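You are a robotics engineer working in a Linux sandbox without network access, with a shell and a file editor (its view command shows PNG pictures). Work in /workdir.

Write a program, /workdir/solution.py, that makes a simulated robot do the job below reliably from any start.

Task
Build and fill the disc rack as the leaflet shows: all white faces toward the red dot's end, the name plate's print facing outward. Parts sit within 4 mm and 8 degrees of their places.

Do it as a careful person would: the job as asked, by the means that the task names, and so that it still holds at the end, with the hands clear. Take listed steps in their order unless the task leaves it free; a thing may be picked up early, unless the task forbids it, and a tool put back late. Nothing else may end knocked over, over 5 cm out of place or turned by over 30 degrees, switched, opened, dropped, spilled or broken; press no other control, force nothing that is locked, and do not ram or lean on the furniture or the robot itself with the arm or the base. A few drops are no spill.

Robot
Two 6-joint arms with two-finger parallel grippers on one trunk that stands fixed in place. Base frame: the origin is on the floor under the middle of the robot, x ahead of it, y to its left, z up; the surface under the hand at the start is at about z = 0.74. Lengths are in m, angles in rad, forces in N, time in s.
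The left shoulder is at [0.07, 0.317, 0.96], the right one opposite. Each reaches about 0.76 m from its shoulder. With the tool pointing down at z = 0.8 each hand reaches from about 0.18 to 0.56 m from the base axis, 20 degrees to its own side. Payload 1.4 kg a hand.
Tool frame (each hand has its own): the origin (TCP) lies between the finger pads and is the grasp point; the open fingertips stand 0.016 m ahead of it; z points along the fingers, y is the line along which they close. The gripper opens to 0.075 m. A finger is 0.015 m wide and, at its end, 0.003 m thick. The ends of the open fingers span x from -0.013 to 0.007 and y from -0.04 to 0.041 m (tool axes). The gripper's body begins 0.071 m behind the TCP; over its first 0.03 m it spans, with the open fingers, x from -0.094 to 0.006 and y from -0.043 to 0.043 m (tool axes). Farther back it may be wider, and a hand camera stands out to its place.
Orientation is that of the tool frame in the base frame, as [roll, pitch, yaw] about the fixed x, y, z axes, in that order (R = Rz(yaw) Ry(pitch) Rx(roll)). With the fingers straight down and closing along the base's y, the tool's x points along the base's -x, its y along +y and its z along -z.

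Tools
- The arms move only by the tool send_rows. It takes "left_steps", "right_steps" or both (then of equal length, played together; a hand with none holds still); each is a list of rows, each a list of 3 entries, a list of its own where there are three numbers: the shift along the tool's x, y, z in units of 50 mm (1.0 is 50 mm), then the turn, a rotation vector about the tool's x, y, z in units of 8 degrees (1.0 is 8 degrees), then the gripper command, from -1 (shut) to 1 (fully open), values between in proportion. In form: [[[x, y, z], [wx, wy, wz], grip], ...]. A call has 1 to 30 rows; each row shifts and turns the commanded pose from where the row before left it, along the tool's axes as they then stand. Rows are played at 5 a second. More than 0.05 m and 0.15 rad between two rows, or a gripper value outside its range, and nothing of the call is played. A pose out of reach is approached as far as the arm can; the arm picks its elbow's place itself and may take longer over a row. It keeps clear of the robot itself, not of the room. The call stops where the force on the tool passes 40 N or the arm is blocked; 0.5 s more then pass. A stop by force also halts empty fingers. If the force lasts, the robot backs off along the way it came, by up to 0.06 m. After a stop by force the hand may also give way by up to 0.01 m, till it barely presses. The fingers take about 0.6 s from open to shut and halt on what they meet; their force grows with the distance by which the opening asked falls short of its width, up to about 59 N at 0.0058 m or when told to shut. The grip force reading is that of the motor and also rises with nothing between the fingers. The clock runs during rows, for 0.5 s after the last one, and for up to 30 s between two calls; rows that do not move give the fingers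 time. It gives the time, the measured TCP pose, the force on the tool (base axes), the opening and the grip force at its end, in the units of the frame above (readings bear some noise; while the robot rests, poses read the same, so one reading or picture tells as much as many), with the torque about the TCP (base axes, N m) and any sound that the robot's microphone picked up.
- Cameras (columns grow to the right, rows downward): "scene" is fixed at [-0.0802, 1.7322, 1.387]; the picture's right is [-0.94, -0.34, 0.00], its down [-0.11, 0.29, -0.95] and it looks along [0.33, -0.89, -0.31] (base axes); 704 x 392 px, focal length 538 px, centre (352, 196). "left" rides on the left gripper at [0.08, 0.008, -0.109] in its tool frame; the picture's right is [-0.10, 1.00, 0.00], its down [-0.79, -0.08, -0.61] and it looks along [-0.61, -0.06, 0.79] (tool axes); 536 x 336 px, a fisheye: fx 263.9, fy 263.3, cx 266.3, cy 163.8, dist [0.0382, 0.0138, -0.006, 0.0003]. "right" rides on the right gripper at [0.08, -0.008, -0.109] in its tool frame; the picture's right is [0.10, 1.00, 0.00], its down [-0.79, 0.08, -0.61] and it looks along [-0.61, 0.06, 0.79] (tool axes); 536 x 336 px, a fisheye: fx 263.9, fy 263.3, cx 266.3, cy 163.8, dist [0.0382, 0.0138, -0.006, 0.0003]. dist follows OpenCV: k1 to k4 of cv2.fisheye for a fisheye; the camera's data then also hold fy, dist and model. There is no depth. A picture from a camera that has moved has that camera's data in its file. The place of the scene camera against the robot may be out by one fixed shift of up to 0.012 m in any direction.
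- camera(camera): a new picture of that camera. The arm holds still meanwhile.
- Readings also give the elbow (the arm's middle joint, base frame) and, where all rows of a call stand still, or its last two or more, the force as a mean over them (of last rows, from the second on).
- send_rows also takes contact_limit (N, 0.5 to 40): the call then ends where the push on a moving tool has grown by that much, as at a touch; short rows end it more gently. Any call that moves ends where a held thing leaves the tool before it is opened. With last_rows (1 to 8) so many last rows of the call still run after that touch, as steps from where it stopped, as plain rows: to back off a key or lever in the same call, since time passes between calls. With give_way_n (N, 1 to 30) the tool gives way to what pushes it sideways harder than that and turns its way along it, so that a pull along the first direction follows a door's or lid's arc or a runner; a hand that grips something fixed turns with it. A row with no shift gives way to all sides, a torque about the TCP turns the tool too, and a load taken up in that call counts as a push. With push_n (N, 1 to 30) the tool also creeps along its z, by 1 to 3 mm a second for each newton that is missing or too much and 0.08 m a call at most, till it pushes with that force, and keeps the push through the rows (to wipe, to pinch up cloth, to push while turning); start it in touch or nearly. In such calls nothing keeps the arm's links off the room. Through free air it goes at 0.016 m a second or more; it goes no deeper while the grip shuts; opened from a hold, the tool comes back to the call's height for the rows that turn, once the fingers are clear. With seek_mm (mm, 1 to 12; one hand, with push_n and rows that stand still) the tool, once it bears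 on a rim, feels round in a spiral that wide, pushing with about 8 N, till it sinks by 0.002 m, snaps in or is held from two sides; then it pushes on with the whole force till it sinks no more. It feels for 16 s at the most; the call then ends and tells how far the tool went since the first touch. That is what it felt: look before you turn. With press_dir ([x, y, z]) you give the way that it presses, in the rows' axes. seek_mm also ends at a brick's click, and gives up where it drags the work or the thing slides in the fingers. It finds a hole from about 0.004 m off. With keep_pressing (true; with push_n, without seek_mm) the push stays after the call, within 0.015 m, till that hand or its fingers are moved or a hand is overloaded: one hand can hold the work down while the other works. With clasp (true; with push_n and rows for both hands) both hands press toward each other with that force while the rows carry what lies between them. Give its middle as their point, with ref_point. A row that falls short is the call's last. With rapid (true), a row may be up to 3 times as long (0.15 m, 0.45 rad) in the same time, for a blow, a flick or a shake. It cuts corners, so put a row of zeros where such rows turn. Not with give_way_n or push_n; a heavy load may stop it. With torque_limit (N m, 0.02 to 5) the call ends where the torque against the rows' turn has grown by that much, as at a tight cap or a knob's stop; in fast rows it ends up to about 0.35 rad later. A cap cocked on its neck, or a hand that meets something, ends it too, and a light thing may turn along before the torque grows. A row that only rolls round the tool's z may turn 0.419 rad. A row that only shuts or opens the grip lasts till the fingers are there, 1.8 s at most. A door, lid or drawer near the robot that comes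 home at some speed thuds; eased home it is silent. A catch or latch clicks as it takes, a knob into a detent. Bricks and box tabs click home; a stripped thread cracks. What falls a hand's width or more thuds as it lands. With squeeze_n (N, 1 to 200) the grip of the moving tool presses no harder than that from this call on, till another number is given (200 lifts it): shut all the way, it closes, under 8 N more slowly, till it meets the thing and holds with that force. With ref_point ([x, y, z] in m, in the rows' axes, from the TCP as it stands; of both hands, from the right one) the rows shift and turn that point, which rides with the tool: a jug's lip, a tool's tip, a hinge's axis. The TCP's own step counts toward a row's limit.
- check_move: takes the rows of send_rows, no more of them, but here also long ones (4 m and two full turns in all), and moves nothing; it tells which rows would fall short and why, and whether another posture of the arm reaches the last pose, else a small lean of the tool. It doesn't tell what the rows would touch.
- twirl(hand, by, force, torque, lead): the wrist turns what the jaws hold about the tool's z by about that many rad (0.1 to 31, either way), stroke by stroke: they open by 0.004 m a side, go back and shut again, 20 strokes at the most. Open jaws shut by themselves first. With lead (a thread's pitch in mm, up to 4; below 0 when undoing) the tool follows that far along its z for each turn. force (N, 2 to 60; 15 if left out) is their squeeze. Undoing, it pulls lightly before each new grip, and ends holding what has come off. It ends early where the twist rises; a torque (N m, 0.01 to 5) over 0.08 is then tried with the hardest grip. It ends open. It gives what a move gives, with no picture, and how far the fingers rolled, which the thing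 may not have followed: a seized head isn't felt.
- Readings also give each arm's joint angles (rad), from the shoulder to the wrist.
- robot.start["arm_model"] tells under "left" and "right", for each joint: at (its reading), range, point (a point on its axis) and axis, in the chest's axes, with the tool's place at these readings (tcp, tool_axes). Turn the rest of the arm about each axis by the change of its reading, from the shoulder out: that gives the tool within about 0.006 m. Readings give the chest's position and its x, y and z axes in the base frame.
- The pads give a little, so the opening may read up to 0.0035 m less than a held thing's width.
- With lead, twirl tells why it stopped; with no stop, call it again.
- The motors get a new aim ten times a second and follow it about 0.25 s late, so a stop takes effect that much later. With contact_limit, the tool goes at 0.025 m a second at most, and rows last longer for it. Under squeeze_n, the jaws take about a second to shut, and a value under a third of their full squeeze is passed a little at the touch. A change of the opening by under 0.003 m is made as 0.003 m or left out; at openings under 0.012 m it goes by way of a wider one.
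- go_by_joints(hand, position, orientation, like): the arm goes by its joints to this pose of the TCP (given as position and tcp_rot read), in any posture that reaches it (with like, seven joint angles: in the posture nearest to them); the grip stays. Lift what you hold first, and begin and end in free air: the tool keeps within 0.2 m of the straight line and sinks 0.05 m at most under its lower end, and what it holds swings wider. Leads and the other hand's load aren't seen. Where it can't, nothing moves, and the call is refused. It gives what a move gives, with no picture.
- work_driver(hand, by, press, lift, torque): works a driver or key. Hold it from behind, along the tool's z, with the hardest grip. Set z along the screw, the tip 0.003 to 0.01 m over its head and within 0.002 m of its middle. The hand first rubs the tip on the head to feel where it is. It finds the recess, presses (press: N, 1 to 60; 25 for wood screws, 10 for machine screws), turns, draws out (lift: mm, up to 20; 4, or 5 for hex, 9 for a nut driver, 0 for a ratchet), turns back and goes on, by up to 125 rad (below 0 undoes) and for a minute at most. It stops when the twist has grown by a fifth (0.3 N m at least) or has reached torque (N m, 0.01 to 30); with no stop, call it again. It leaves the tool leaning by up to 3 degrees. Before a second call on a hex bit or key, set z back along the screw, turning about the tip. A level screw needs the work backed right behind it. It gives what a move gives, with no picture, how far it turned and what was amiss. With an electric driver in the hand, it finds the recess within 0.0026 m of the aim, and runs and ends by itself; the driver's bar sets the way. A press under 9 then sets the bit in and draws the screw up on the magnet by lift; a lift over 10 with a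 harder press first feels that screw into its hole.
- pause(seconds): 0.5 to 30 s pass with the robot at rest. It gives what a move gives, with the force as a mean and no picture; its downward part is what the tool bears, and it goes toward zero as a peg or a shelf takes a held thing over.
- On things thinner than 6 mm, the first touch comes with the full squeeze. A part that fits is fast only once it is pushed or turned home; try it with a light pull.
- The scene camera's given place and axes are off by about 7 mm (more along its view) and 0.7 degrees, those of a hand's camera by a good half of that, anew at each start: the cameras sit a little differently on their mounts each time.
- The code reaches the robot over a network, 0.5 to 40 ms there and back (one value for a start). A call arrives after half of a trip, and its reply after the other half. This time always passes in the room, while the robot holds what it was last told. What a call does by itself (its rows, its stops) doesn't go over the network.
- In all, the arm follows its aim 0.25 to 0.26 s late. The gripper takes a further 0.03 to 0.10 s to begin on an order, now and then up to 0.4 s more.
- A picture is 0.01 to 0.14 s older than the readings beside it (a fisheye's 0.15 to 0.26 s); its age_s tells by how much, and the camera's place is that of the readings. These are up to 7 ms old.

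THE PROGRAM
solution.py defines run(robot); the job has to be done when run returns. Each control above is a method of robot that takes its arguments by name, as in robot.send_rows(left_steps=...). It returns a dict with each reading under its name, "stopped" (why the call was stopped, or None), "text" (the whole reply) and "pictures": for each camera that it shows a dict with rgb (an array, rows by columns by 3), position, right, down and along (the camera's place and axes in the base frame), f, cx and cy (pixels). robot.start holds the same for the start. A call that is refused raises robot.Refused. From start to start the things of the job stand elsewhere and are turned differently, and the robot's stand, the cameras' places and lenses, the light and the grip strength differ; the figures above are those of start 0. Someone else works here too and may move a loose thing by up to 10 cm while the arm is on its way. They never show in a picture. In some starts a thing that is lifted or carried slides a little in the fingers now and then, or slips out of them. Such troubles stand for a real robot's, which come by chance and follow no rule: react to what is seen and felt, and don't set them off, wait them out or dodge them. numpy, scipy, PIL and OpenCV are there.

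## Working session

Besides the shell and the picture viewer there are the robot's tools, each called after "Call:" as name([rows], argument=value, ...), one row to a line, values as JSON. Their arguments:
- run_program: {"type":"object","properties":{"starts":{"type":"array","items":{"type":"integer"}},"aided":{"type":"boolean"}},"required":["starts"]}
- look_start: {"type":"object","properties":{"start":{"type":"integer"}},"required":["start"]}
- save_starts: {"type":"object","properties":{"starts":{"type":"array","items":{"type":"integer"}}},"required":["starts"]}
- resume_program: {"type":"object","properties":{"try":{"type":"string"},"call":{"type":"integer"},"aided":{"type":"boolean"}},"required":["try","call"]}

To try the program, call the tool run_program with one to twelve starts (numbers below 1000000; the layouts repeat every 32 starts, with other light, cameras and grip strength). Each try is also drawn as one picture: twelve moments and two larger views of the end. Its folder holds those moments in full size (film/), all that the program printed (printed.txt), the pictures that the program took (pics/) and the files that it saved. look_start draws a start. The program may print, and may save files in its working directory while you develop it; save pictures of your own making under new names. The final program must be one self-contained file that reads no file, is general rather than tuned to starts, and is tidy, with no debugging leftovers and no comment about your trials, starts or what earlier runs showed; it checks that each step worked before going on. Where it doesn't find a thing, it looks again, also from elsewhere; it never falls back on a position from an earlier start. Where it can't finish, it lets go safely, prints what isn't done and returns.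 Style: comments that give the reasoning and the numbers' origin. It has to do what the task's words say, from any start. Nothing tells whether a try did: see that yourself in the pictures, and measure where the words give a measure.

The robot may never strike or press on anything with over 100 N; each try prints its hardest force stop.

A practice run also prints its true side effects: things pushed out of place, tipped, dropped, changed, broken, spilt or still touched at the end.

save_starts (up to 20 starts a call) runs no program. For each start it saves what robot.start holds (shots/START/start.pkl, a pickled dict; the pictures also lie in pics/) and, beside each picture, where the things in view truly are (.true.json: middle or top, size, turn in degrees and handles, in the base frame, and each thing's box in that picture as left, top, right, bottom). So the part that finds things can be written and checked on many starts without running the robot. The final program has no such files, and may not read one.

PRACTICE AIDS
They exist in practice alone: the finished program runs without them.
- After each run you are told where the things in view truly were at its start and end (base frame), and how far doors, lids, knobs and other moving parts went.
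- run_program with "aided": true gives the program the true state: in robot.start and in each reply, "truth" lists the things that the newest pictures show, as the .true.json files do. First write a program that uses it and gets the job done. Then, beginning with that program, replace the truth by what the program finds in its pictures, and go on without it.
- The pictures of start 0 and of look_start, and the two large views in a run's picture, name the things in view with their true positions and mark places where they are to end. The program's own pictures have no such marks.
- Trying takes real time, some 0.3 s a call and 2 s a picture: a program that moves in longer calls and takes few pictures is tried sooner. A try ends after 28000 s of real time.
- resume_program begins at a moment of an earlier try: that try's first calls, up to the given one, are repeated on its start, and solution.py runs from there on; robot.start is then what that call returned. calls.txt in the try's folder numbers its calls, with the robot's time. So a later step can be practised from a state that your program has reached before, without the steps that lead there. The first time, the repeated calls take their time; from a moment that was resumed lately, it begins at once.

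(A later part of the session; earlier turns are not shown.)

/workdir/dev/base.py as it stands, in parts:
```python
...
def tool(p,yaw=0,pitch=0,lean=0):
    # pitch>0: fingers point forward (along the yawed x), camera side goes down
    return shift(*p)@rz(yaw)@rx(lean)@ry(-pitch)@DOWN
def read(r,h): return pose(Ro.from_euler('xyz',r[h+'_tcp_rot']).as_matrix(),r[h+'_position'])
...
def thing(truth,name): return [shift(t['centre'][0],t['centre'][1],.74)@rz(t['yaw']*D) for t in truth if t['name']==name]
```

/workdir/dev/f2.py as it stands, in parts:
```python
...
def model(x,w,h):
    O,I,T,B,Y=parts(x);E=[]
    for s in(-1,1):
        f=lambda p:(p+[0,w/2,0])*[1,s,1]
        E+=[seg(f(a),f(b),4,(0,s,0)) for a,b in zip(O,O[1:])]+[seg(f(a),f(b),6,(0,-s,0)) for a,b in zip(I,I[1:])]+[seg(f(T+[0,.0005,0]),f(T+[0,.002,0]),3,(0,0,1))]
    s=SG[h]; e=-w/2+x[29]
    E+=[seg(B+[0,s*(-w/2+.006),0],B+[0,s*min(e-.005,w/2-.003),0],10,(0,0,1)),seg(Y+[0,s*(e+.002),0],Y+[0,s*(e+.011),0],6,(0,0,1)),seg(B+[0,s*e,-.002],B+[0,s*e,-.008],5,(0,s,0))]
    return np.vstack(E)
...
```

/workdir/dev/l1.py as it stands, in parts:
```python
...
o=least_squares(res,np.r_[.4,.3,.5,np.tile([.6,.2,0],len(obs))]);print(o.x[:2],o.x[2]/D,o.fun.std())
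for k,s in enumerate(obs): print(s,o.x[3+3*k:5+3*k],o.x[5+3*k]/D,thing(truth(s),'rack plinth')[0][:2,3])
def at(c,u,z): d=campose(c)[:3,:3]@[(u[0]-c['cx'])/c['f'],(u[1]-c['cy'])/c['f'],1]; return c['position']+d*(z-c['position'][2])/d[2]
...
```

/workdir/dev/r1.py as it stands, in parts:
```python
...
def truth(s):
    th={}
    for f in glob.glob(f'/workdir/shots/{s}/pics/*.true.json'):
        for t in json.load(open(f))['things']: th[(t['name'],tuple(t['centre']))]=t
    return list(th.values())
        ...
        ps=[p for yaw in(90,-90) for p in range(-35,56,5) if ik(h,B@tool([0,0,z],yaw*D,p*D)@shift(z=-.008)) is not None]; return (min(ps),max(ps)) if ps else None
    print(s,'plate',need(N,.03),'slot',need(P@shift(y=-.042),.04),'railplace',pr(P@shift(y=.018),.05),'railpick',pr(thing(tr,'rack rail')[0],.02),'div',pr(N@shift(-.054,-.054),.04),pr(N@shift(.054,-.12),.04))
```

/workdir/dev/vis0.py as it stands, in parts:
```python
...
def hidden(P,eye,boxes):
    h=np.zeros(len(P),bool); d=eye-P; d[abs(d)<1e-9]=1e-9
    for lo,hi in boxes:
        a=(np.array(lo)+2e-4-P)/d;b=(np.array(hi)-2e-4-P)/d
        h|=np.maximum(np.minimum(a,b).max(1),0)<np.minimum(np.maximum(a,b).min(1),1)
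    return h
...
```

View /workdir/v/m.png

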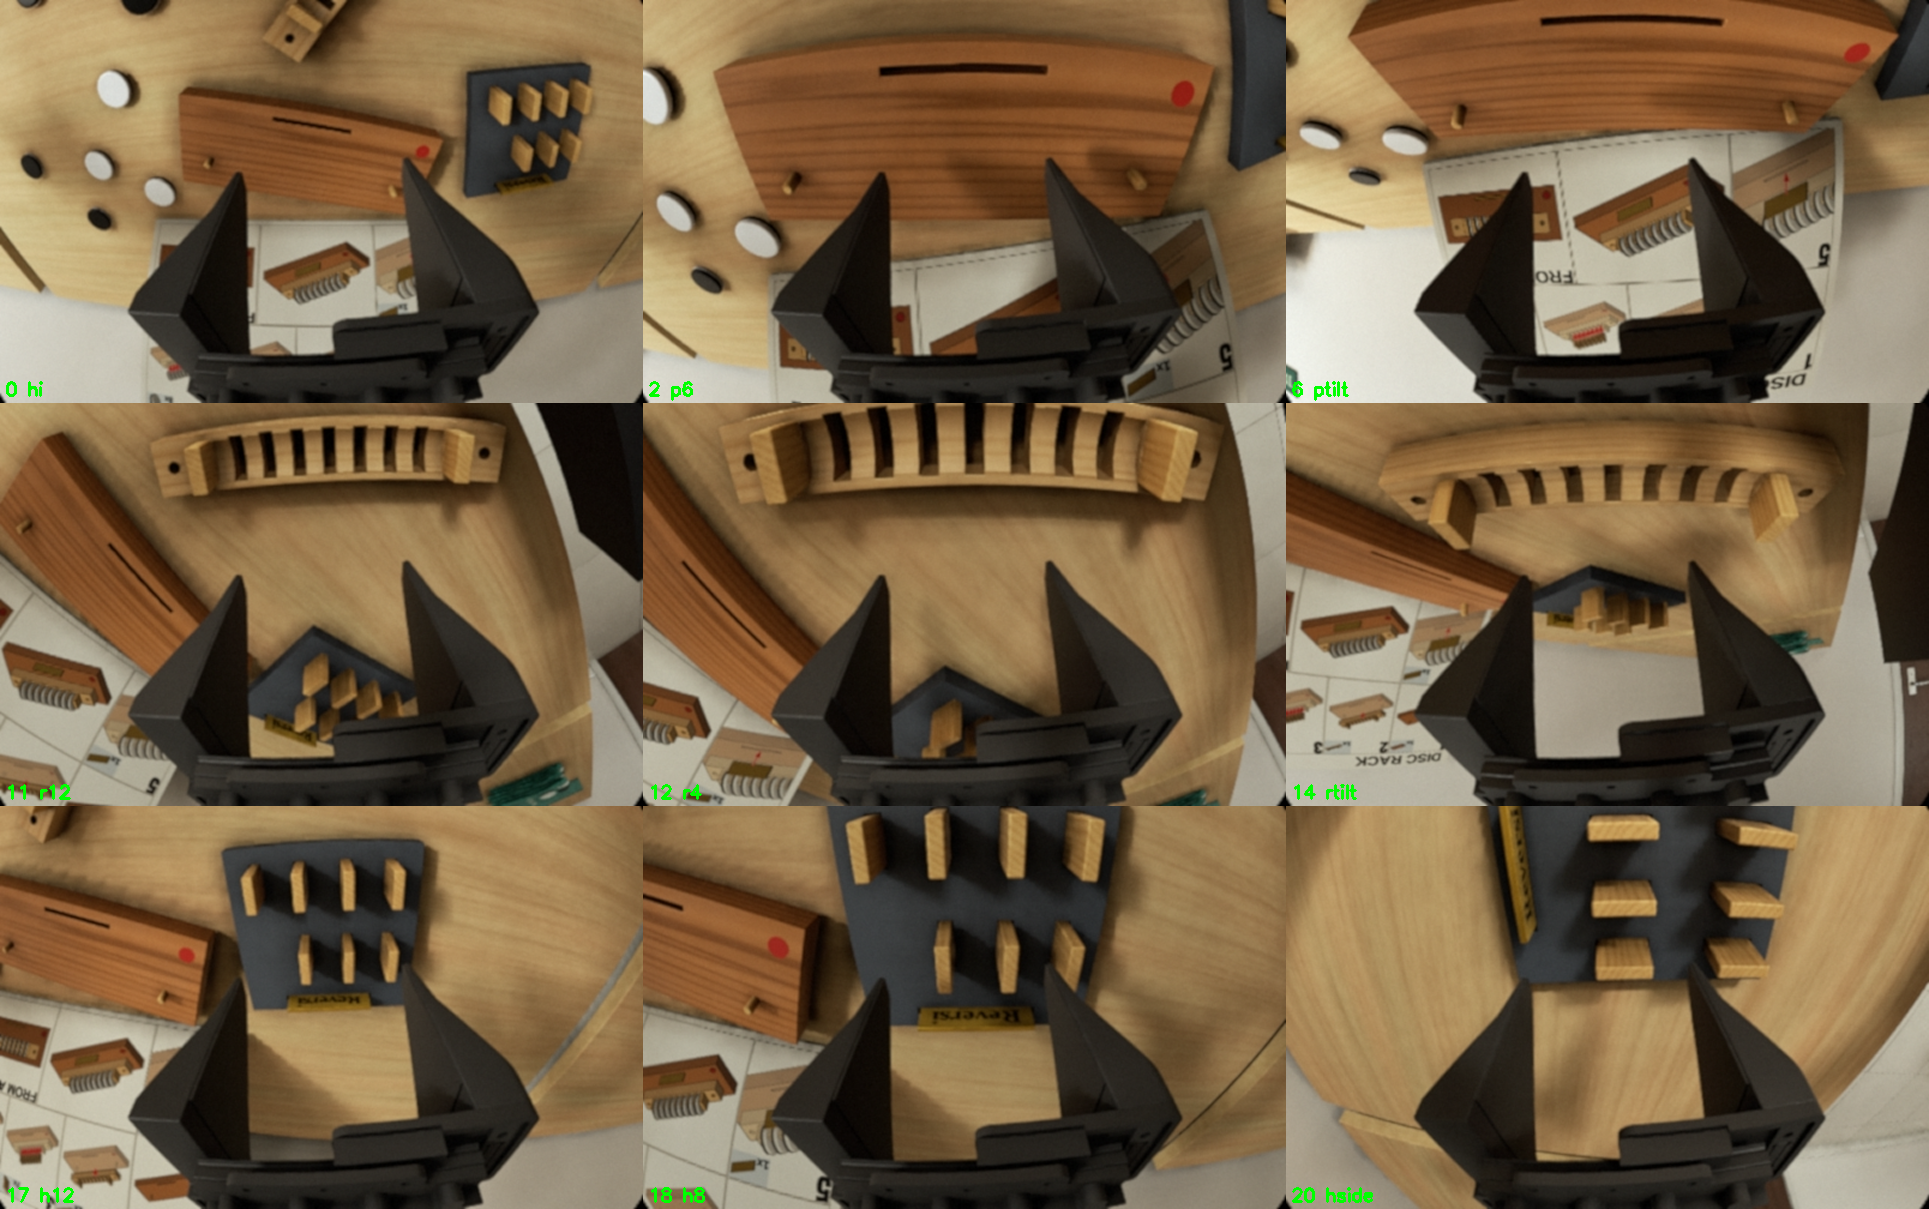

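```bash
mkdir -p /workdir/src && cd /workdir/src && cat > 10_geometry.py <<'E'
"""Build and fill the disc rack in the leaflet's order: rail, dividers, discs, name plate.

The parts fit with about a millimetre of play, while the arms' readings are out by several
millimetres and degrees. So every grasp and every insertion is aimed through the hand camera:
edge models of the parts are fitted to the picture, and one Kalman filter turns these fits into
the places of the parts and the errors of the arms. The last millimetre is found by touch.

Poses are 4 x 4 matrices. Lengths are in metres and angles in radians, unless written with MM
or DEG. The parts' sizes were measured in hand camera pictures.
"""
from itertools import product
from types import SimpleNamespace

import cv2
import numpy as np
from scipy.linalg import block_diag
from scipy.spatial import ConvexHull
from scipy.spatial.transform import Rotation

MM = 1e-3
DEG = np.pi / 180
TABLE = 0.74  # height of the bench, from the robot's description
X, Y, Z = np.eye(3)


class Setback(Exception):
    """A step did not work out; the text says what was seen or felt."""


# ---------------------------------------------------------------------------------------------
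# Poses
# ---------------------------------------------------------------------------------------------

def pose(rotation, place):
    matrix = np.eye(4)
    matrix[:3, :3], matrix[:3, 3] = rotation, place
    return matrix


def shift(x=0.0, y=0.0, z=0.0):
    return pose(np.eye(3), (x, y, z))


def turn(vector):
    return pose(cv2.Rodrigues(np.asarray(vector, float))[0], 0)


def turn_of(frame):
    return Rotation.from_matrix(frame[:3, :3]).as_rotvec()


def inverse(frame):
    return pose(frame[:3, :3].T, -frame[:3, :3].T @ frame[:3, 3])


def apply(frame, points):
    return np.asarray(points) @ frame[:3, :3].T + frame[:3, 3]


def length(vectors):
    return np.linalg.norm(vectors, axis=-1)


def blend(start, end, share):
    """The pose that lies this share of the straight way from start to end."""
    step = inverse(start) @ end
    return start @ shift(*step[:3, 3] * share) @ turn(turn_of(step) * share)


# The middle of the fingertips' end faces in the tool frame (robot's description; the faces
# span x from -2 to 7 mm, and from there a heel slopes back at 45 degrees).
FINGERTIP = np.array([2.5, 0, 16]) * MM


def hand_at(tip, yaw=0.0, pitch=0.0, lean=0.0):
    """The tool pose with the fingertips at tip. Without angles the fingers point down and close
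    along y; pitch swings them toward +x about the closing line, lean tilts that line."""
    return (shift(*tip) @ turn(Z * yaw) @ turn(X * lean) @ turn(Y * (np.pi - pitch))
            @ shift(*-FINGERTIP))


# ---------------------------------------------------------------------------------------------
# Kinematics, with the link lengths and joint ranges of robot.start["arm_model"]
# ---------------------------------------------------------------------------------------------

SHOULDER, UPPER_ARM, FOREARM, WRIST = 0.02, 0.264, 0.2523, 0.074
WRIST_TO_TOOL = shift(0.044, 0, 0.1663)
JOINT_AXES = np.array([Z, Y, Y, Y, X, Z])
# The elbow is counted from the stretched arm, and kept 0.2 rad bent: beyond that it gains only
# 3 mm of reach and loses control of it.
JOINT_MIN = np.array([-2.58, -1.535, 0.2, -1.295, -1.535, -2.059])
JOINT_MAX = np.array([2.58, 2.059, 2.814, 1.775, 1.535, 2.059])
LINKS = [shift(), shift(SHOULDER), shift(z=UPPER_ARM), shift(z=FOREARM), shift(z=WRIST), shift()]


def chain(base, joints):
    """The frames of the six joints, and last that of the tool."""
    frames = [shift(*base)]
    for link, axis, angle in zip(LINKS, JOINT_AXES, joints):
        frames.append(frames[-1] @ link @ turn(axis * angle))
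    return frames[1:] + [frames[-1] @ WRIST_TO_TOOL]


def joints_for(base, tool):
    """The joint angles for a tool pose; they leave their ranges where it is out of reach."""
    wrist = (tool @ inverse(WRIST_TO_TOOL))[:3, 3] - base
    swing = np.arctan2(wrist[1], wrist[0])
    local = turn(-Z * swing) @ tool
    slope = np.arctan2(local[0, 2], local[2, 2]) % (2 * np.pi)
    out = length(wrist[:2]) - SHOULDER - WRIST * np.sin(slope)
    up = wrist[2] - WRIST * np.cos(slope)
    cosine = (out ** 2 + up ** 2 - UPPER_ARM ** 2 - FOREARM ** 2) / (2 * UPPER_ARM * FOREARM)
    elbow = np.arccos(np.clip(cosine, -1, 1))
    shoulder = np.arctan2(out, up) - np.arctan2(FOREARM * np.sin(elbow),
                                                UPPER_ARM + FOREARM * np.cos(elbow))
    return np.array([swing, shoulder, elbow, slope - shoulder - elbow,
                     -np.arcsin(np.clip(local[1, 2], -1, 1)), np.arctan2(local[1, 0], local[1, 1])])


E
cat > 20_shapes.py <<'E'
# ---------------------------------------------------------------------------------------------
# Shapes. All figures of this section are millimetres. An edge is a run of samples, each a row
# of: its point, the stretch of edge that it stands for, and the direction toward the brighter
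# side (zero where that depends on the light).
# ---------------------------------------------------------------------------------------------

class Solid:
    """A convex piece of a thing: it hides what is behind it, and the hands keep off it."""

    def __init__(self, corners):
        self.corners = np.array(corners, float) * MM
        self.planes = np.unique(ConvexHull(self.corners).equations.round(6), axis=0)

    def heights(self, points):
        """How far the points lie outside each face."""
        return points @ self.planes[:, :3].T + self.planes[:, 3]

    def hides(self, points, eye, grown):
        near, far = self.heights(points) - grown, self.heights(eye) - grown
        drop = near - far + 1e-12
        enters = np.where(drop > 0, near / drop, 0).max(1, initial=0)
        leaves = np.where(drop < 0, near / drop, 1).min(1, initial=1)
        return enters < leaves


def box(xs, ys, zs):
    return Solid(list(product(xs, ys, zs)))


def span(middle, width):
    return middle - width / 2, middle + width / 2


def curve(points, bright=0.0):
    points = np.asarray(points, float) * MM
    middles = (points[1:] + points[:-1]) / 2
    return np.hstack([middles, np.diff(points, axis=0), np.broadcast_to(bright, middles.shape)])


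def line(start, end, bright=0.0):
    """Samples about 4 mm apart; the blurred last millimetre at each corner is left out."""
    start, way = np.array(start, float), np.subtract(end, start)
    inset = min(0.2, 1 / length(way))
    shares = np.linspace(inset, 1 - inset, 4 + int(length(way) / 5))
    return curve(start + shares[:, None] * way, bright)


def rectangle(xs, ys, z, dark=0):
    """A level outline; dark = 1 where its inside is always the darker side."""
    return np.vstack([line((xs[0], y, z), (xs[1], y, z), Y * s * dark) for s, y in zip((-1, 1), ys)]
                     + [line((x, ys[0], z), (x, ys[1], z), X * s * dark) for s, x in zip((-1, 1), xs)])


def box_edges(xs, ys, zs, dark=0):
    return np.vstack([rectangle(xs, ys, z, dark) for z in zs]
                     + [line((x, y, zs[0]), (x, y, zs[1])) for x, y in product(xs, ys)])


def spokes(count):
    angles = np.linspace(0, 2 * np.pi, count + 1)
    return np.c_[np.cos(angles), np.sin(angles), 0 * angles]


def circle(centre, radius, dark=0, count=16):
    return curve(centre + radius * spokes(count), dark * spokes(count)[1:])


def patch(xs, ys):
    """Points that fill a rectangle, for the plan views by which lost things are found."""
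    return np.array(list(product(np.arange(xs[0], xs[1] + 0.1, 2), np.arange(ys[0], ys[1] + 0.1, 2))))


def surround(half_x, half_y):
    points = patch(span(0, 2 * half_x + 32), span(0, 2 * half_y + 32))
    return points[(abs(points) > [half_x + 4, half_y + 4]).any(1)]


class Shape:
    """solids and outline describe a thing. Seen from above at the given height, it shows its
    tint at the points inside and not at those outside; yaws are the turns worth trying."""
    grown = -0.2  # solids are taken a hair smaller when hiding, or they'd hide their own edges

    def edges(self, eye):
        return self.outline


class Plinth(Shape):
    """The red dot is at -x, the slot for the name plate at -y, which is outward."""
    solids = [box(span(0, 280), span(0, 110), (0, 26))] + [
        box(span(x, 6), span(18, 6), (26, 42)) for x in (-104, 104)]
    outline = np.vstack([box_edges(span(0, 279.6), span(0, 109.6), (0, 26)),
                         rectangle(span(0, 81), span(-42, 5), 26, dark=1),
                         circle((-122, -36, 26), 8)])
    tint, height, yaws = "red", 22, range(0, 180, 6)
    inside, outside = patch(span(0, 272), span(0, 104)), surround(140, 55)
    guises = [turn(Z * 0), turn(Z * np.pi)]


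PITCH = 19.5  # of the rail's pockets, and so of the gaps between the dividers
POCKETS = PITCH * np.arange(-3, 4)
GAPS = PITCH * np.arange(-3.5, 4)


def pocket_edges(x):
    """A pocket is 8.9 by 31 mm; the ribs beside it are hollowed to cradle a disc."""
    ys = np.linspace(-13.5, 13.5, 9)
    zs = 41.5 - np.sqrt(22.5 ** 2 - ys ** 2)
    return np.vstack([curve(np.c_[0 * ys + x + s * 4.45, ys, zs], X * s) for s in (-1, 1)]
                     + [line((x - 4.45, s * 15.5, 24), (x + 4.45, s * 15.5, 24), Y * s) for s in (-1, 1)])


class Rail(Shape):
    solids = ([box(span(0, 236), span(s * 17.75, 4.5), (0, 24)) for s in (-1, 1)]
              + [box(span(s * 96, 44), span(0, 40), (0, 24)) for s in (-1, 1)]
              + [box(span(s * 79, 10), span(0, 30), (24, 48)) for s in (-1, 1)])
    outline = np.vstack([box_edges(span(0, 236), span(0, 40), (0, 24))]
                        + [box_edges(span(s * 79, 10), span(0, 30), (23, 48)) for s in (-1, 1)]
                        + [circle((s * 104, 0, 24), 4.5, dark=1, count=10) for s in (-1, 1)]
                        + [pocket_edges(x) for x in POCKETS])
    solids.append(box(span(0, 148), span(0, 31), (0, 18.5)))  # the ribs, taken as one
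    tint, height, yaws = "shade", 20, range(0, 180, 4)
    inside = np.vstack([patch(span(x, 4), span(0, 24)) for x in POCKETS])
    outside = np.vstack([patch(span(x, 4), span(0, 24)) for x in GAPS[1:-1]])
    guises = [shift()]


DIVIDER_HOMES = [(x, y, 27) for y in (-52.5, 13.5) for x in (-54, -18, 18, 54)][:7]
PLATE_HOME = (0, 67.5, 21)


class Holder(Shape):
    """The dark block in which the dividers and the name plate stand at first."""
    solids = [box(span(0, 160), span(0, 165), (0, 16))]
    outline = box_edges(span(0, 160), span(0, 165), (0, 16), dark=1)
    tint, height, yaws = "slate", 14, range(0, 90, 6)
    inside, outside = patch(span(0, 156), span(0, 156)), surround(82, 82)
    guises = [turn(Z * quarter * np.pi / 2) for quarter in range(4)]


class Slab(Shape):
    """A divider or the name plate: origin in the middle, z up as it is to stand."""

    def __init__(self, *size):
        self.size = np.array(size) * MM
        self.solids = [box(*(span(0, s) for s in size))]
        self.outline = box_edges(*(span(0, s) for s in size))


class Disc(Shape):
    """44 by 10 mm, origin in the middle; the half toward +z is white, the other one black."""
    solids = [Solid(np.vstack([22 * spokes(36) + Z * z for z in (-5, 5)]))]
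    tint, height, yaws = "grey", 7, [0]
    inside = np.vstack([r * spokes(2 * r)[:, :2] for r in range(3, 20, 2)])
    outside = np.vstack([r * spokes(2 * r)[:, :2] for r in range(28, 37, 2)])
    guises = [shift(z=5 * MM), shift(z=5 * MM) @ turn(X * np.pi)]

    def edges(self, eye):
        """The seam between the colours, and of the two rims what stands against the background:
        where a face meets the side in the same colour there is nothing to see."""
        runs = [curve(22.05 * spokes(36), Z)]
        for side in (-1, 1):
            rim = circle(Z * 5 * side, 22.05, dark=side < 0, count=36)
            side_shows = ((eye - rim[:, :3]) * rim[:, :3])[:, :2].sum(1) > 0
            runs.append(rim[side_shows != (eye[2] * side > 5 * MM)])
        return np.vstack(runs)


class Hand(Shape):
    """The gripper in the tool frame. BACK and HEEL trace a finger's outline as its own camera
    sees it (y counts from the pad); fitting them tells how the camera sits on its mount."""
    BACK = np.array([(6.8, 3.57, 10.1), (6.7, 4.84, 3.5), (6.55, 6.08, -2.65), (6.45, 7.35, -10.2),
                     (6.4, 9.88, -17.2), (6.4, 13.98, -26.65), (6.55, 17.3, -35.2),
                     (6.8, 20.4, -42.9), (7.2, 22.8, -50), (7.5, 23.7, -54.4), (7.9, 24.1, -58.6)])
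    HEEL = np.array([(0.8, 0.57, 17.1), (-3, -0.32, 13.9), (-7.9, -0.24, 9.6), (-15.5, -0.06, 2.5),
                     (-24.5, 0.53, -6.7), (-33, 1.1, -16.3), (-41, 1.5, -26.3)])
    SECTIONS = [((-2, 7), 3, 16), ((-28, 7), 7.4, -10), ((-72, 8), 24, -55)]  # x, thickness, z
    CASING = [box((-94, 6), (-45, 45), (-105, -62)), box((-85, 0), (-40, 40), (-200, -105))]
    CAMERA = Solid([(80 + 0.61 * back + 0.79 * up, y, -109 - 0.79 * back + 0.61 * up)
                    for back, up, y in product((4, 35), (-20, 20), (-30, 30))])
    grown = 1.5  # edges this near to the black fingers would be taken for the fingers' own

    def __init__(self, opening):
        self.half = opening / MM / 2
        self.fingers = [Solid([(x, side * (self.half + y), z) for xs, thick, z in pair
                               for x in xs for y in (0, thick)])
                        for pair in zip(self.SECTIONS, self.SECTIONS[1:]) for side in (-1, 1)]
        self.solids = self.fingers + self.CASING + [self.CAMERA]

    def edges(self, eye):
        runs = []
        for side in (-1, 1):
            end = np.array([(8.2, 0.3, 12.1), (8.2, 2.2, 12.1)])
            for trace, bright in ((self.BACK, Y * side), (self.HEEL, -Y * side), (end, Z)):
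                trace = (trace + Y * self.half) * (1, side, 1)
                runs += [line(a, b, bright) for a, b in zip(trace, trace[1:])]
        return np.vstack(runs)


E
cat > 30_belief.py <<'E'
# ---------------------------------------------------------------------------------------------
# What is believed: the places of all things and the errors of the arms, with one covariance
# ---------------------------------------------------------------------------------------------

def doubt(shifts, turns):
    """Standard deviations of a pose along and about its own axes, from mm and degrees."""
    return np.r_[np.ones(3) * shifts * MM, np.ones(3) * turns * DEG]


def on_bench(shift_mm, turn_degrees):
    """The doubt about a thing that lies flat: it can only slide and turn."""
    return doubt((shift_mm, shift_mm, 0), (0, 0, turn_degrees))


class Belief:
    """Its members are bodies and arms. Each owns some slots of the covariance, and has a state
    and a method that corrects this state by a step in those slots."""

    def __init__(self):
        self.members = []
        self.covariance = np.zeros((0, 0))

    def enrol(self, member, deviations):
        member.belief = self
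        member.slots = len(self.covariance) + np.arange(len(deviations))
        self.covariance = block_diag(self.covariance, np.diag(np.square(deviations)))
        self.members.append(member)

    def loosen(self, slots, deviations, afresh=False):
        if afresh:
            self.covariance[slots] = self.covariance[:, slots] = 0
        self.covariance[slots, slots] += np.square(deviations)

    def save(self):
        return [member.state for member in self.members], self.covariance.copy()

    def restore(self, saved, step=None):
        self.covariance = saved[1].copy()
        for member, state in zip(self.members, saved[0]):
            member.state = state
            if step is not None and state is not None:
                member.correct(step[member.slots])

    def bodies(self):
        return [m for m in self.members if isinstance(m, Body) and m.known()]


class Body:
    """A rigid thing. Its state is its pose in its parent (an arm, a body, or None for the room),
    or None while it is lost."""

    def __init__(self, belief, name, shape):
        self.name, self.shape = name, shape
        self.parent = self.state = None
        belief.enrol(self, np.zeros(6))

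    def put(self, parent, state, deviations=0.0):
        self.parent, self.state = parent, state
        self.belief.loosen(self.slots, deviations, afresh=True)

    def loosen(self, deviations):
        self.belief.loosen(self.slots, deviations)

    def correct(self, step):
        self.state = self.state @ shift(*step[:3]) @ turn(step[3:])

    def known(self):
        return self.state is not None and (not isinstance(self.parent, Body) or self.parent.known())

    def world(self):
        return self.state if self.parent is None else self.parent.world() @ self.state

    def twists(self):
        """How each slot of the belief moves the body: speed at the base's origin, then spin."""
        frame = self.world()
        axes = frame[:3, :3]
        twists = self.parent.twists() if self.parent else np.zeros((6, len(self.belief.covariance)))
        twists[:, self.slots] = np.block([[axes, np.cross(frame[:3, 3], axes.T).T], [0 * axes, axes]])
        return twists

    def family(self):
        """The body with all that sits in it."""
        return [self] + [member for child in self.belief.bodies() if child.parent is self
                         for member in child.family()]


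E
cat > 40_vision.py <<'E'
# ---------------------------------------------------------------------------------------------
# Seeing
# ---------------------------------------------------------------------------------------------

# From log red, green and blue to brightness and two colour contrasts. Red against green gets the
# most weight: it parts the plinth from the pale wood and hardly changes in a shadow.
CONTRASTS = np.float32([[0.35, 2.5, 0], [0.45, -2.5, 0.8], [0.2, 0, -0.8]])
FAINT, CLEAR = 0.03, 0.12  # log contrast a pixel: wood grain stays below the first
GAMMA = 2.2


def edge_strength(slopes, one_way):
    return np.where(one_way, np.maximum(slopes[..., 0], 0), length(slopes))


class View:
    """One picture of a hand camera."""

    def __init__(self, camera, picture):
        self.camera, self.belief, self.picture = camera, camera.belief, picture
        self.rgb = np.float32(picture["rgb"])
        self.size = np.array(self.rgb.shape[1::-1])
        # The lens blurs light, not pixel values, so an edge is at its true place only in
        # linear light. The rough search can do with a softer picture.
        self.light = cv2.GaussianBlur((self.rgb / 255) ** GAMMA, (0, 0), 0.6)
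        soft = np.log(cv2.GaussianBlur(self.rgb, (0, 0), 1.1) + 12) @ CONTRASTS
        self.slopes = [cv2.Sobel(soft, -1, 1, 0) / 8, cv2.Sobel(soft, -1, 0, 1) / 8]
        for slope in self.slopes:
            slope[[0, -1]] = slope[:, [0, -1]] = 0

    def pixels(self, points):
        """OpenCV's fisheye model. The given centre counts from the corner of the first pixel."""
        lens = self.picture
        local = apply(inverse(self.camera.world()), points)
        aside = length(local[..., :2])[..., None] + 1e-12
        angle = np.arctan2(aside, local[..., 2:])
        bent = angle * np.polyval([*lens["dist"][::-1], 1], np.minimum(angle, 1.6) ** 2)
        return (local[..., :2] * bent / aside * (lens["f"], lens["fy"])
                + (lens["cx"] - 0.5, lens["cy"] - 0.5))

    def shows(self, points, obstacles):
        """Which points are inside the picture (its corners are black) and not hidden."""
        offsets = abs(self.pixels(points) - self.size / 2)
        shown = (offsets < self.size / 2 - 5).all(1) & (length(offsets) < 0.53 * self.size[0])
        eye = self.camera.world()[:3, 3]
        for body in obstacles:
            into = inverse(body.world())
            local, local_eye = apply(into, points), apply(into, eye)
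            for solid in body.shape.solids:
                shown[shown] = ~solid.hides(local[shown], local_eye, body.shape.grown * MM)
        return shown

    def colours(self, points):
        pixels = np.float32(self.pixels(points))
        return cv2.remap(self.rgb, pixels[..., 0], pixels[..., 1], cv2.INTER_LINEAR)

    def samples(self, bodies):
        """The edge samples that ought to show, and how the belief's slots move their pixels."""
        eye = self.camera.world()[:3, 3]
        rows, owners = [], []
        for index, body in enumerate(bodies):
            frame = body.world()
            edges = body.shape.edges(apply(inverse(frame), eye)).reshape(-1, 3, 3) @ frame[:3, :3].T
            edges[:, 0] += frame[:3, 3]
            rows.append(edges)
            owners += [index] * len(edges)
        rows = np.vstack(rows)
        own_fingers = isinstance(bodies[0].shape, Hand)
        shown = self.shows(rows[:, 0], [] if own_fingers else self.belief.bodies())
        points, stretch, bright = rows[shown].transpose(1, 0, 2)
        owners = np.array(owners)[shown]
        pixels = self.pixels(points)
        lens = np.stack([self.pixels(points + 1e-5 * axis) - pixels for axis in (X, Y, Z)], 2) / 1e-5
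        along = np.einsum("nij,nj->ni", lens, stretch)
        normals = along[:, ::-1] * (-1, 1) / (length(along)[:, None] + 1e-9)
        normals[np.einsum("ni,nij,nj->n", normals, lens, bright) < 0] *= -1
        twists = np.array([body.twists() for body in bodies]) - self.camera.twists()
        motion = np.concatenate([lens, np.cross(points[:, None], lens)], 2) @ twists[owners]
        # Samples nearer together than 4 pixels tell the same thing twice.
        return SimpleNamespace(pixels=pixels, normals=normals, one_way=bright.any(1), motion=motion,
                               weights=np.minimum(length(along) / 4, 1), owners=owners)

    def nearest_edges(self, samples, reach):
        """For each sample: how far along its normal the likeliest edge is, and how clear (0 to 1)."""
        steps = np.arange(-reach - 1, reach + 1.1, 0.5)
        points = samples.pixels[:, None] + steps[:, None] * samples.normals[:, None]
        aside = (samples.normals[:, ::-1] * (-1, 1))[:, None]
        light = sum(cv2.remap(self.light, np.float32(points + k * aside), None, cv2.INTER_CUBIC,
                              borderMode=cv2.BORDER_REPLICATE) for k in (-1, 0, 1)) / 3
        slopes = (light[:, 2:] - light[:, :-2]) / (light.mean(1, keepdims=True) + 0.01)
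        strength = edge_strength(slopes @ CONTRASTS / GAMMA, samples.one_way[:, None])
        before, here, after = strength[:, :-2], strength[:, 1:-1], strength[:, 2:]
        peaks = here * ((here >= before) & (here > after) & (here > FAINT))
        offsets = steps[2:-2] + 0.25 * (before - after) / np.minimum(before - 2 * here + after, -1e-9)
        best = np.arange(len(peaks)), (peaks * np.exp(-(steps[2:-2] / reach) ** 2)).argmax(1)
        return np.where(peaks[best] > 0, offsets[best], reach), np.minimum(peaks[best] / CLEAR, 1)

    def support(self, bodies):
        """The share of the bodies' edges that the picture has within a pixel of their place."""
        samples = self.samples(bodies)
        if samples.weights.sum() < 5:
            return 0.0
        offsets, clarity = self.nearest_edges(samples, 2)
        return np.average((abs(offsets) < 1) * np.minimum(2 * clarity, 1), weights=samples.weights)

    def rough_step(self, samples, root, reach):
        """Try many plausible changes of the belief (in standard deviations: columns of root) and
        give the one that lays the samples best on edges. The three changes that move the pixels
        most are scanned in a grid up to reach pixels; the best hits are then varied in all six."""
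        picked = slice(None, None, 1 + len(samples.pixels) // 300)
        pixels, normals, weights = samples.pixels[picked], samples.normals[picked], samples.weights[picked]
        motion = (samples.motion[picked] @ root).reshape(2 * len(pixels), -1)
        _, sizes, modes = np.linalg.svd(motion / np.sqrt(len(pixels)), full_matrices=False)
        sizes, modes = sizes[:6] + 1e-6, modes[:6]

        def best_of(trials):
            moved = pixels + (trials @ (motion @ modes.T).T).reshape(len(trials), -1, 2)
            columns, rows = np.clip(moved.round().astype(int), 0, self.size - 1).transpose(2, 0, 1)
            slopes = sum(self.slopes[k][rows, columns] * np.float32(normals[:, k, None]) for k in (0, 1))
            hits = np.minimum(edge_strength(slopes, samples.one_way[picked]) / CLEAR, 1)
            merit = hits @ weights / weights.sum() - 0.004 * (trials ** 2).sum(1)
            return trials[np.argsort(-merit)[:25]]

        counts = (np.minimum(3.2 * sizes[:3], (reach, reach, reach / 2)) / 2).astype(int)
        grid = np.array(list(product(*(range(-n, n + 1) for n in counts), [0], [0], [0])))
        best = best_of(2 * grid / sizes)
        chance = np.random.default_rng(0)
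        for spread in (2.0, 1.2, 0.7):
            noise = chance.normal(size=(30, *best.shape)) * np.minimum(spread / sizes, 0.7)
            best = best_of(np.vstack([best, *(best + noise)]))
        return best[0] @ modes

    def fit(self, bodies, need=0.5, reach=30):
        """Correct the belief so that the bodies' edges lie on those of the picture (an iterated
        Kalman update). Gives their support; if that is under need, nothing changes and it gives 0."""
        saved = self.belief.save()
        values, vectors = np.linalg.eigh(self.belief.covariance)
        root = (vectors * np.sqrt(abs(values)))[:, values > 1e-14]
        step = None
        for radius in (None, 4, 3, 2, 2):
            samples = self.samples(bodies)
            if samples.weights.sum() < 5:
                self.belief.restore(saved)
                return 0.0
            if radius is None:
                step = self.rough_step(samples, root, reach)
            else:
                offsets, clarity = self.nearest_edges(samples, radius)
                effect = np.einsum("ni,nij->nj", samples.normals, samples.motion) @ root
                wanted = offsets + effect @ step
                # An edge is found to half a pixel. The models' own errors don't average out,
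                # so a picture counts as 100 samples at most.
                trust = clarity * samples.weights * min(1, 100 / samples.weights.sum()) / 0.5 ** 2
                for _ in range(4):
                    weights = trust / (1 + ((wanted - effect @ step) / (0.3 * radius)) ** 2)
                    information = np.eye(len(step)) + effect.T @ (effect * weights[:, None])
                    step = np.linalg.solve(information, effect.T @ (weights * wanted))
            self.belief.restore(saved, root @ step)
        support = self.support(bodies)
        if support < need:
            self.belief.restore(saved)
            return 0.0
        self.belief.covariance = root @ np.linalg.solve(information, root.T)
        return support

    def sightings(self, shape, count):
        """Poses on the bench where a plan view of the picture has the shape's pattern, best first."""
        cell, cells = 2.5 * MM, 400
        corner = self.camera.world()[:2, 3] - cell * cells / 2
        plan = np.dstack([*(np.mgrid[:cells, :cells] * cell + corner[:, None, None]),
                          np.full((cells, cells), TABLE + shape.height * MM)])
        hands = [body for body in self.belief.bodies() if isinstance(body.shape, Hand)]
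        shown = self.shows(plan.reshape(-1, 3), hands).reshape(cells, cells)
        tint = np.float32((tints(self.colours(plan), shown)[shape.tint] - 0.5) * shown)
        merits = []
        for yaw in shape.yaws:
            half = int(length(shape.outside).max() * MM / cell) + 8
            pattern = np.zeros((2 * half + 1, 2 * half + 1), np.float32)
            for points, sign in ((shape.inside, 1), (shape.outside, -1)):
                spots = (points @ turn(Z * yaw * DEG)[:2, :2].T * MM / cell).round().astype(int)
                np.add.at(pattern, tuple(spots.T + half), sign / len(points))
            merits.append(cv2.filter2D(tint, -1, pattern, borderType=cv2.BORDER_CONSTANT))
        merit, yaws = np.max(merits, 0), np.argmax(merits, 0)
        found = []
        while len(found) < count and merit.max() > shape.likeness:
            spot = np.unravel_index(merit.argmax(), merit.shape)
            found.append(shift(*plan[spot][:2], TABLE) @ turn(Z * shape.yaws[yaws[spot]] * DEG))
            merit[length(plan - plan[spot]) < shape.apart * MM] = 0
        return found

    def recognise(self, body, places, need):
        """Fit the body at each of these places and keep the best fit, if it is good enough."""
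        parent, before = body.parent, self.belief.save()
        best, outcome = 0.0, before
        for place in places:
            body.put(None, place, on_bench(40, 0 if isinstance(body.shape, Disc) else 10))
            support = self.fit(body.family(), need, reach=12)
            if support > best:
                best, outcome = support, self.belief.save()
            self.belief.restore(before)
        self.belief.restore(outcome)
        body.parent = None if best else parent
        return best

    def search(self, body):
        """Look for a thing anywhere on the bench."""
        places = [place @ guise for place in self.sightings(body.shape, body.shape.rivals)
                  for guise in body.shape.guises]
        return self.recognise(body, places, need=0.55)


def tints(colours, shown):
    """How far (0 to 1) each cell of a plan view has each tint. Colours are taken against the
    bench's, which is the commonest warm one, so the light and the camera's cast drop out."""
    logs = np.log(colours + 8)
    warmth = logs[..., 0] - logs[..., 2]
    wood = shown & (warmth > 0.25) & (logs[..., 0] - logs[..., 1] < 0.5 * warmth)
    logs = logs - (np.median(logs[wood], 0) if wood.any() else 0)
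    bright = logs.mean(2)

    def ramp(values, low, high):
        return np.clip((values - low) / (high - low), 0, 1)

    grey = np.maximum(ramp(logs[..., 2] - logs[..., 0], 0.12, 0.32), ramp(-bright, 1.1, 1.5))
    return {"red": ramp(logs[..., 0] - logs[..., 1], 0.1, 0.25),
            "grey": grey,
            "slate": grey * ramp(-bright, 0.1, 0.4),
            "shade": ramp(cv2.blur(bright, (9, 9)) - bright, -0.4, 0.4)}


E
python3 - <<'E'
import re
p='/workdir/src/20_shapes.py'; s=open(p).read()
s=s.replace('''    grown = -0.2  #''','''    solids = []
    likeness, apart, rivals = 0.4, 40, 2
    grown = -0.2  #''')
s=s.replace('''    guises = [shift()]
''','''    guises = [shift()]
    likeness, apart, rivals = 0.25, 15, 4
''')
open(p,'w').write(s)
E
python3 -c "
import pickle
d=pickle.load(open('/workdir/shots/3/start.pkl','rb')); print({k:v for k,v in d['pictures']['left'].items() if k!='rgb'}); print(d.keys())"
```

```text
{'position': array([0.2208, 0.3345, 1.1062]), 'right': array([ 0.1037,  0.9946, -0.0041]), 'down': array([ 0.782 , -0.079 ,  0.6182]), 'along': array([ 0.6145, -0.0674, -0.786 ]), 'f': 263.9, 'cx': 266.3, 'cy': 163.8, 'fy': 263.3, 'dist': array([ 0.0382,  0.0138, -0.006 ,  0.0003]), 'model': 'fisheye', 'age_s': 0.178}
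dict_keys(['stopped', 'text', 'time_s', 'left_position', 'left_tcp_rot', 'left_force', 'left_ft_torque', 'left_opening', 'left_grip_force', 'left_joint angles', 'left_elbow', 'right_position', 'right_tcp_rot', 'right_force', 'right_ft_torque', 'right_opening', 'right_grip_force', 'right_joint angles', 'right_elbow', 'chest position', 'chest axes', 'pictures', 'arm_model'])
```

```bash
cd /workdir/src && cat > 50_arm.py <<'E'
# ---------------------------------------------------------------------------------------------
# Moving
# ---------------------------------------------------------------------------------------------

WIDEST = 0.075  # the gripper's full opening
# How the true joints differ from their readings, as fitted to pictures of a thing at rest:
# a fixed offset, a play that is new after every move, and a sag of the wrist under the hand's
# weight (rad for each metre of lever).
JOINT_OFFSET = np.array([0.8, 0.8, 0.8, 1.5, 1.5, 2.5]) * DEG
JOINT_PLAY = np.array([0.15, 0.15, 0.15, 0.2, 0.2, 0.25]) * DEG
WRIST_SAG = 0.16


class Arm:
    """One arm with its hand and camera. All poses that it takes and gives are true ones, as far
    as they are known; its state is the offsets, the play and the sag."""

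    def __init__(self, robot, belief, name):
        self.robot, self.name = robot, name
        self.side = 1 if name == "left" else -1
        self.base = np.array([0.06, 0.3 * self.side, 0.96])
        self.state = np.r_[np.zeros(12), WRIST_SAG]
        belief.enrol(self, np.r_[JOINT_OFFSET, JOINT_PLAY, 0.04])
        # The mean of the mounts that the robot reports; its description gives the scatter.
        right, along = np.array([[-0.0983, 0.9952, 0.001], [-0.6093, -0.0606, 0.7906]])
        right, along = right * (self.side, 1, self.side), along * (1, self.side, 1)
        axes = Rotation.from_matrix(np.c_[right, np.cross(along, right), along]).as_matrix()
        self.camera = Body(belief, name + " camera", Shape())
        self.camera.put(self, pose(axes, (0.08, 0.0078 * self.side, -0.1097)), doubt(4, 0.3))
        self.hand = Body(belief, name + " hand", None)
        self.hand.put(self, shift())
        self.read(robot.start)
        self.asked_opening = self.opening

    def read(self, reply):
        self.reading = pose(Rotation.from_euler("xyz", reply[self.name + "_tcp_rot"]).as_matrix(),
                            reply[self.name + "_position"])
        self.joints = joints_for(self.base, self.reading)
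        self.opening = reply[self.name + "_opening"]
        self.force = np.array(reply[self.name + "_force"])
        self.hand.shape = Hand(self.opening)

    def correct(self, step):
        self.state = self.state + step

    def lever(self, joints):
        """How far out from the wrist's pitch joint the hand's weight hangs."""
        frames = chain(self.base, joints)
        return (apply(frames[5], 0.06 * Z) - frames[3][:3, 3]) @ frames[0][:3, 0]

    def errors(self, joints):
        return self.state[:6] + self.state[6:12] + np.eye(6)[3] * self.state[12] * self.lever(joints)

    def frames(self):
        return chain(self.base, self.joints + self.errors(self.joints))

    def world(self):
        return self.frames()[-1]

    def twists(self):
        frames = np.array(self.frames()[:6])
        axes = np.einsum("nij,nj->ni", frames[:, :3, :3], JOINT_AXES)
        joints = np.c_[np.cross(frames[:, :3, 3], axes), axes].T
        twists = np.zeros((6, len(self.belief.covariance)))
        twists[:, self.slots] = np.c_[joints, joints, joints[:, 3] * self.lever(self.joints)]
        return twists

    def load(self):
        """The part in the fingers, if any."""
        held = [body for body in self.belief.bodies() if body.parent is self]
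        return held[2] if len(held) > 2 else None

    def view(self, picture=None):
        self.state = np.r_[self.state[:6], np.zeros(6), self.state[12]]
        self.belief.loosen(self.slots[6:12], JOINT_PLAY, afresh=True)
        self.belief.loosen(self.slots[:6], 0.03 * DEG)  # the error model is not exact
        return View(self.camera, picture or self.robot.camera(camera=self.name)["pictures"][self.name])

    # -- what the arm can do

    def slack(self, tool):
        """How far the joint that is nearest to its limit stays from it; below 0 out of reach."""
        joints = joints_for(self.base, tool)
        joints = joints - self.errors(joints)
        return min((joints - JOINT_MIN).min(), (JOINT_MAX - joints).min())

    def clearance(self, tools, opening, ignore=(), load=None):
        """The least room that the hand has to spare in these poses. It needs 1 mm at the
        fingertips, which are aimed by sight, and 10 mm from the casing on."""
        points = np.vstack([(solid.corners[:, None] * share + solid.corners * (1 - share)).reshape(-1, 3)
                            for solid in Hand(opening).solids for share in (0.25, 0.5)])
        points = np.unique(points.round(4), axis=0)
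        margins = np.interp(points[:, 2], (-0.06, 0.01), (10 * MM, 1 * MM))
        if load:
            corners = apply(load.state, np.vstack([solid.corners for solid in load.shape.solids]))
            points, margins = np.vstack([points, corners]), np.r_[margins, np.zeros(len(corners))]
        points = np.array([apply(tool, points) for tool in tools])
        gaps = points[..., 2] - TABLE
        for body in self.belief.bodies():
            if body.parent is not self and body not in ignore:
                local = apply(inverse(body.world()), points)
                for solid in body.shape.solids:
                    near = ((local > solid.corners.min(0) - 0.04) & (local < solid.corners.max(0) + 0.04)).all(2)
                    gaps[near] = np.minimum(gaps[near], solid.heights(local[near]).max(1))
        return (gaps - margins).min(1)

    # -- moves

    def send(self, rows, **options):
        grip = 2 * self.asked_opening / WIDEST - 1
        rows = [[list(row[:3, 3] / 0.05), list(turn_of(row) / (8 * DEG)), min(grip, 1.0)] for row in rows]
        for first in range(0, len(rows), 30):
            reply = self.robot.send_rows(**{self.name + "_steps": rows[first:first + 30]}, **options)
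            for member in self.belief.members:
                if isinstance(member, Arm):
                    member.read(reply)
            if reply["stopped"]:
                break
        return reply

    def move(self, *goals, stride=0.035, opening=None, rest=0, **options):
        """Go straight through the goals. The rows are reckoned from where the arm is read to be,
        while they act on what it was last told, so each move also makes up for the last one's lag."""
        if opening is not None:
            self.asked_opening = opening
        last, rows = self.reading, []
        for goal in goals:
            joints = joints_for(self.base, goal)
            aim = chain(self.base, np.clip(joints - self.errors(joints), JOINT_MIN - 0.1 * np.eye(6)[2], JOINT_MAX))[-1]
            way = inverse(last) @ aim
            count = 1 + int(max(length(way[:3, 3]) / stride, length(turn_of(way)) / 0.145))
            stations = [blend(last, aim, k / count) for k in range(count + 1)]
            rows += [inverse(a) @ b for a, b in zip(stations, stations[1:])]
            last = aim
        return self.send(rows + [shift()] * max(rest, not rows), **options)

    def settle(self, goal, within=0.7 * MM, **options):
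        """Friction leaves the arm some millimetres short, so ask again for what is missing."""
        for _ in range(3):
            self.move(goal, rest=2, **options)
            miss = inverse(self.world()) @ goal
            if length(miss[:3, 3]) < within and length(turn_of(miss)) < within * DEG / MM:
                break

    def rise(self, height, **options):
        self.move(shift(z=height) @ self.world(), **options)

    def route(self, goal):
        """Poses that lead to the goal: up, over by turning all joints evenly (which stays within
        their ranges), and down. It is the lowest one with 15 mm to spare, else the freest."""
        start, best = self.world(), (-np.inf, None)
        opening = max(self.opening, self.asked_opening)
        enough = min(0.015, *self.clearance([start, goal], opening, load=self.load())) - 1 * MM
        for lifts in sorted(product((0, 0.04, 0.09, 0.15), repeat=2), key=sum):
            first, last = (np.clip(joints_for(self.base, shift(z=lift) @ end), JOINT_MIN, JOINT_MAX)
                           for lift, end in zip(lifts, (start, goal)))
            count = 1 + int(max(length(last - first) / 0.12, length((goal - start)[:3, 3]) / 0.03))
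            poses = [chain(self.base, joints)[-1] for joints in np.linspace(first, last, count + 1)]
            room = self.clearance(poses, opening, load=self.load()).min()
            if room > best[0]:
                best = room, poses[lifts[0] == 0:] + [goal] * (lifts[1] > 0)
            if room >= enough:
                break
        return best[1]

    def travel(self, goal, opening=None):
        if opening is not None:
            self.asked_opening = opening
        self.move(*self.route(goal), stride=0.045, rest=2)


E
cat > /workdir/dev/dbg.py <<'E'
"""development helpers: load src parts, overlays"""
import glob, pickle, json, types, sys, os, time
os.environ.setdefault('OMP_NUM_THREADS','1')
import numpy as np, cv2
np.set_printoptions(precision=3,suppress=True,linewidth=170)
def load():
    S=types.ModuleType('sol'); sys.modules['sol']=S
    for f in sorted(glob.glob('/workdir/src/[0-8]*.py')): exec(compile(open(f).read(),f,'exec'),S.__dict__)
    return S
def overlay(view,bodies=None,s=2,text=''):
    im=cv2.resize(view.picture['rgb'][:,:,::-1],None,fx=s,fy=s,interpolation=cv2.INTER_CUBIC).copy()
    for b in bodies or [b for b in view.belief.bodies() if hasattr(b.shape,'outline') or type(b.shape).__name__=='Disc']:
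        m=view.samples([b])
        if not len(m.pixels): continue
        o,c=view.nearest_edges(m,2)
        for u,w,r in zip(m.pixels,c,o): cv2.circle(im,tuple(((u+.5)*s*16-8).astype(int)),int(6*s),(0,255,0) if w>0 and abs(r)<1 else (255,0,255),-1,cv2.LINE_AA,4)
    cv2.putText(im,text,(5,im.shape[0]-8),0,.4*s,(0,255,255),1,cv2.LINE_AA)
    return im
def mont(ims,n,f='/workdir/v/m.png',s=1):
    ims=[cv2.resize(i,None,fx=s,fy=s,interpolation=cv2.INTER_AREA) for i in ims]
    while len(ims)%n: ims.append(ims[0]*0)
    cv2.imwrite(f,np.vstack([np.hstack(ims[i:i+n]) for i in range(0,len(ims),n)]))
def truth(s):
    th={}
    for f in glob.glob(f'/workdir/shots/{s}/pics/*.true.json'):
        for t in json.load(open(f))['things']: th[(t['name'],tuple(t['centre']))]=t
    return list(th.values())
def brief(S,T): return np.r_[T[:3,3]*1e3,S.turn_of(T)/S.DEG].round(1)
E
cat > /workdir/dev/t1.py <<'E'
from dbg import *
S=load()
ims=[]
for s in map(int,sys.argv[1:]) if sys.argv[1:] else range(22):
    d=pickle.load(open(f'/workdir/shots/{s}/start.pkl','rb')); rob=types.SimpleNamespace(start=d); tr=truth(s)
    th=lambda n:[S.shift(*t['centre'][:2],.74)@S.turn(S.Z*t['yaw']*S.DEG) for t in tr if t['name']==n]
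    B=S.Belief(); L=S.Arm(rob,B,'left'); R=S.Arm(rob,B,'right')
    P=S.Body(B,'plinth',S.Plinth());Ra=S.Body(B,'rail',S.Rail());H=S.Body(B,'holder',S.Holder())
    for h in S.DIVIDER_HOMES: S.Body(B,'div',S.Slab(8,30,42)).put(H,S.shift(*np.array(h)*1e-3),S.doubt(.3,.5))
    S.Body(B,'plate',S.Slab(80,4,30)).put(H,S.shift(*np.array(S.PLATE_HOME)*1e-3),S.doubt(.3,.5))
    t=time.time(); v=L.view(d['pictures']['left']); f=v.fit([L.hand]); v2=R.view(d['pictures']['right']); f2=v2.fit([R.hand]); o=f'{s} fing {f:.2f} {f2:.2f} '
    for b,T in((P,th('rack plinth')[0]),(H,th('name plate')[0]@S.shift(y=-.0675)),(Ra,th('rack rail')[0])):
        r=v.search(b); o+=f'| {b.name} {r:.2f} '+(str(brief(S,S.inverse(T)@b.world())[[0,1,5]].round().astype(int)) if r else '')
    print(o,'%.1fs'%(time.time()-t)); ims.append(overlay(v,text=str(s)))
mont(ims,3 if len(ims)<10 else 4,s=.6 if len(ims)<10 else .4)
E
cd /workdir/dev && python3 t1.py
```

```text
0 fing 0.91 0.96 | plinth 0.00 | holder 0.79 [ -7 -12  -2]| rail 0.92 [-14  30  -2] 2.4s
1 fing 0.95 0.95 | plinth 0.00 | holder 0.70 [24 -6 -4]| rail 0.73 [ -9 -19 175] 2.3s
2 fing 0.96 0.96 | plinth 1.00 [ 6  4 -2]| holder 0.79 [ 2 11 -2]| rail 0.97 [  1   2 178] 2.3s
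3 fing 0.96 0.97 | plinth 1.00 [  0 -11   1]| holder 0.79 [  1 -15   0]| rail 0.95 [ -5 -14 180] 2.6s
4 fing 0.98 0.96 | plinth 0.00 | holder 0.00 | rail 0.00  1.0s
5 fing 0.98 0.93 | plinth 0.00 | holder 0.00 | rail 0.00  1.1s
6 fing 0.91 0.91 | plinth 0.00 | holder 0.83 [-14   8   4]| rail 0.94 [  12   17 -176] 2.5s
7 fing 0.98 0.95 | plinth 0.00 | holder 0.00 | rail 0.00  1.0s
8 fing 0.87 0.97 | plinth 0.00 | holder 0.83 [-16 -22   1]| rail 0.94 [ -22  -11 -180] 2.2s
9 fing 0.96 0.98 | plinth 0.93 [14 -2 -4]| holder 0.86 [17 13 -4]| rail 0.00  2.9s
10 fing 0.97 0.98 | plinth 0.00 | holder 0.00 | rail 0.00  1.1s
11 fing 0.92 0.98 | plinth 0.00 | holder 0.00 | rail 0.00  2.3s
12 fing 0.96 0.98 | plinth 0.99 [ 6 -1  1]| holder 0.77 [-7 -2  1]| rail 0.94 [5 1 1] 2.7s
13 fing 0.94 0.97 | plinth 1.00 [-11  -3   2]| holder 0.84 [-5 -2  1]| rail 0.94 [4 1 2] 2.3s
14 fing 0.97 0.92 | plinth 0.00 | holder 0.00 | rail 0.00  1.1s
15 fing 0.94 0.95 | plinth 0.00 | holder 0.00 | rail 0.00  1.1s
16 fing 0.98 0.98 | plinth 1.00 [-8  1  2]| holder 0.79 [-7 -4  1]| rail 0.95 [ 4 -1  2] 2.6s
17 fing 0.95 0.96 | plinth 0.98 [-7 27  2]| holder 0.00 | rail 0.96 [ 9 -9  3] 1.9s
18 fing 0.92 0.95 | plinth 0.00 | holder 0.00 | rail 0.00  1.0s
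19 fing 0.98 0.95 | plinth 0.99 [ 5 -3  2]| holder 0.77 [ -3 -10   2]| rail 0.97 [  -2   -4 -178] 2.1s
20 fing 0.89 0.97 | plinth 0.00 | holder 0.00 | rail 0.00  1.0s
21 fing 0.94 0.96 | plinth 1.00 [0 5 0]| holder 0.84 [ 3 -5  0]| rail 0.95 [   0   -4 -180] 2.2s
```

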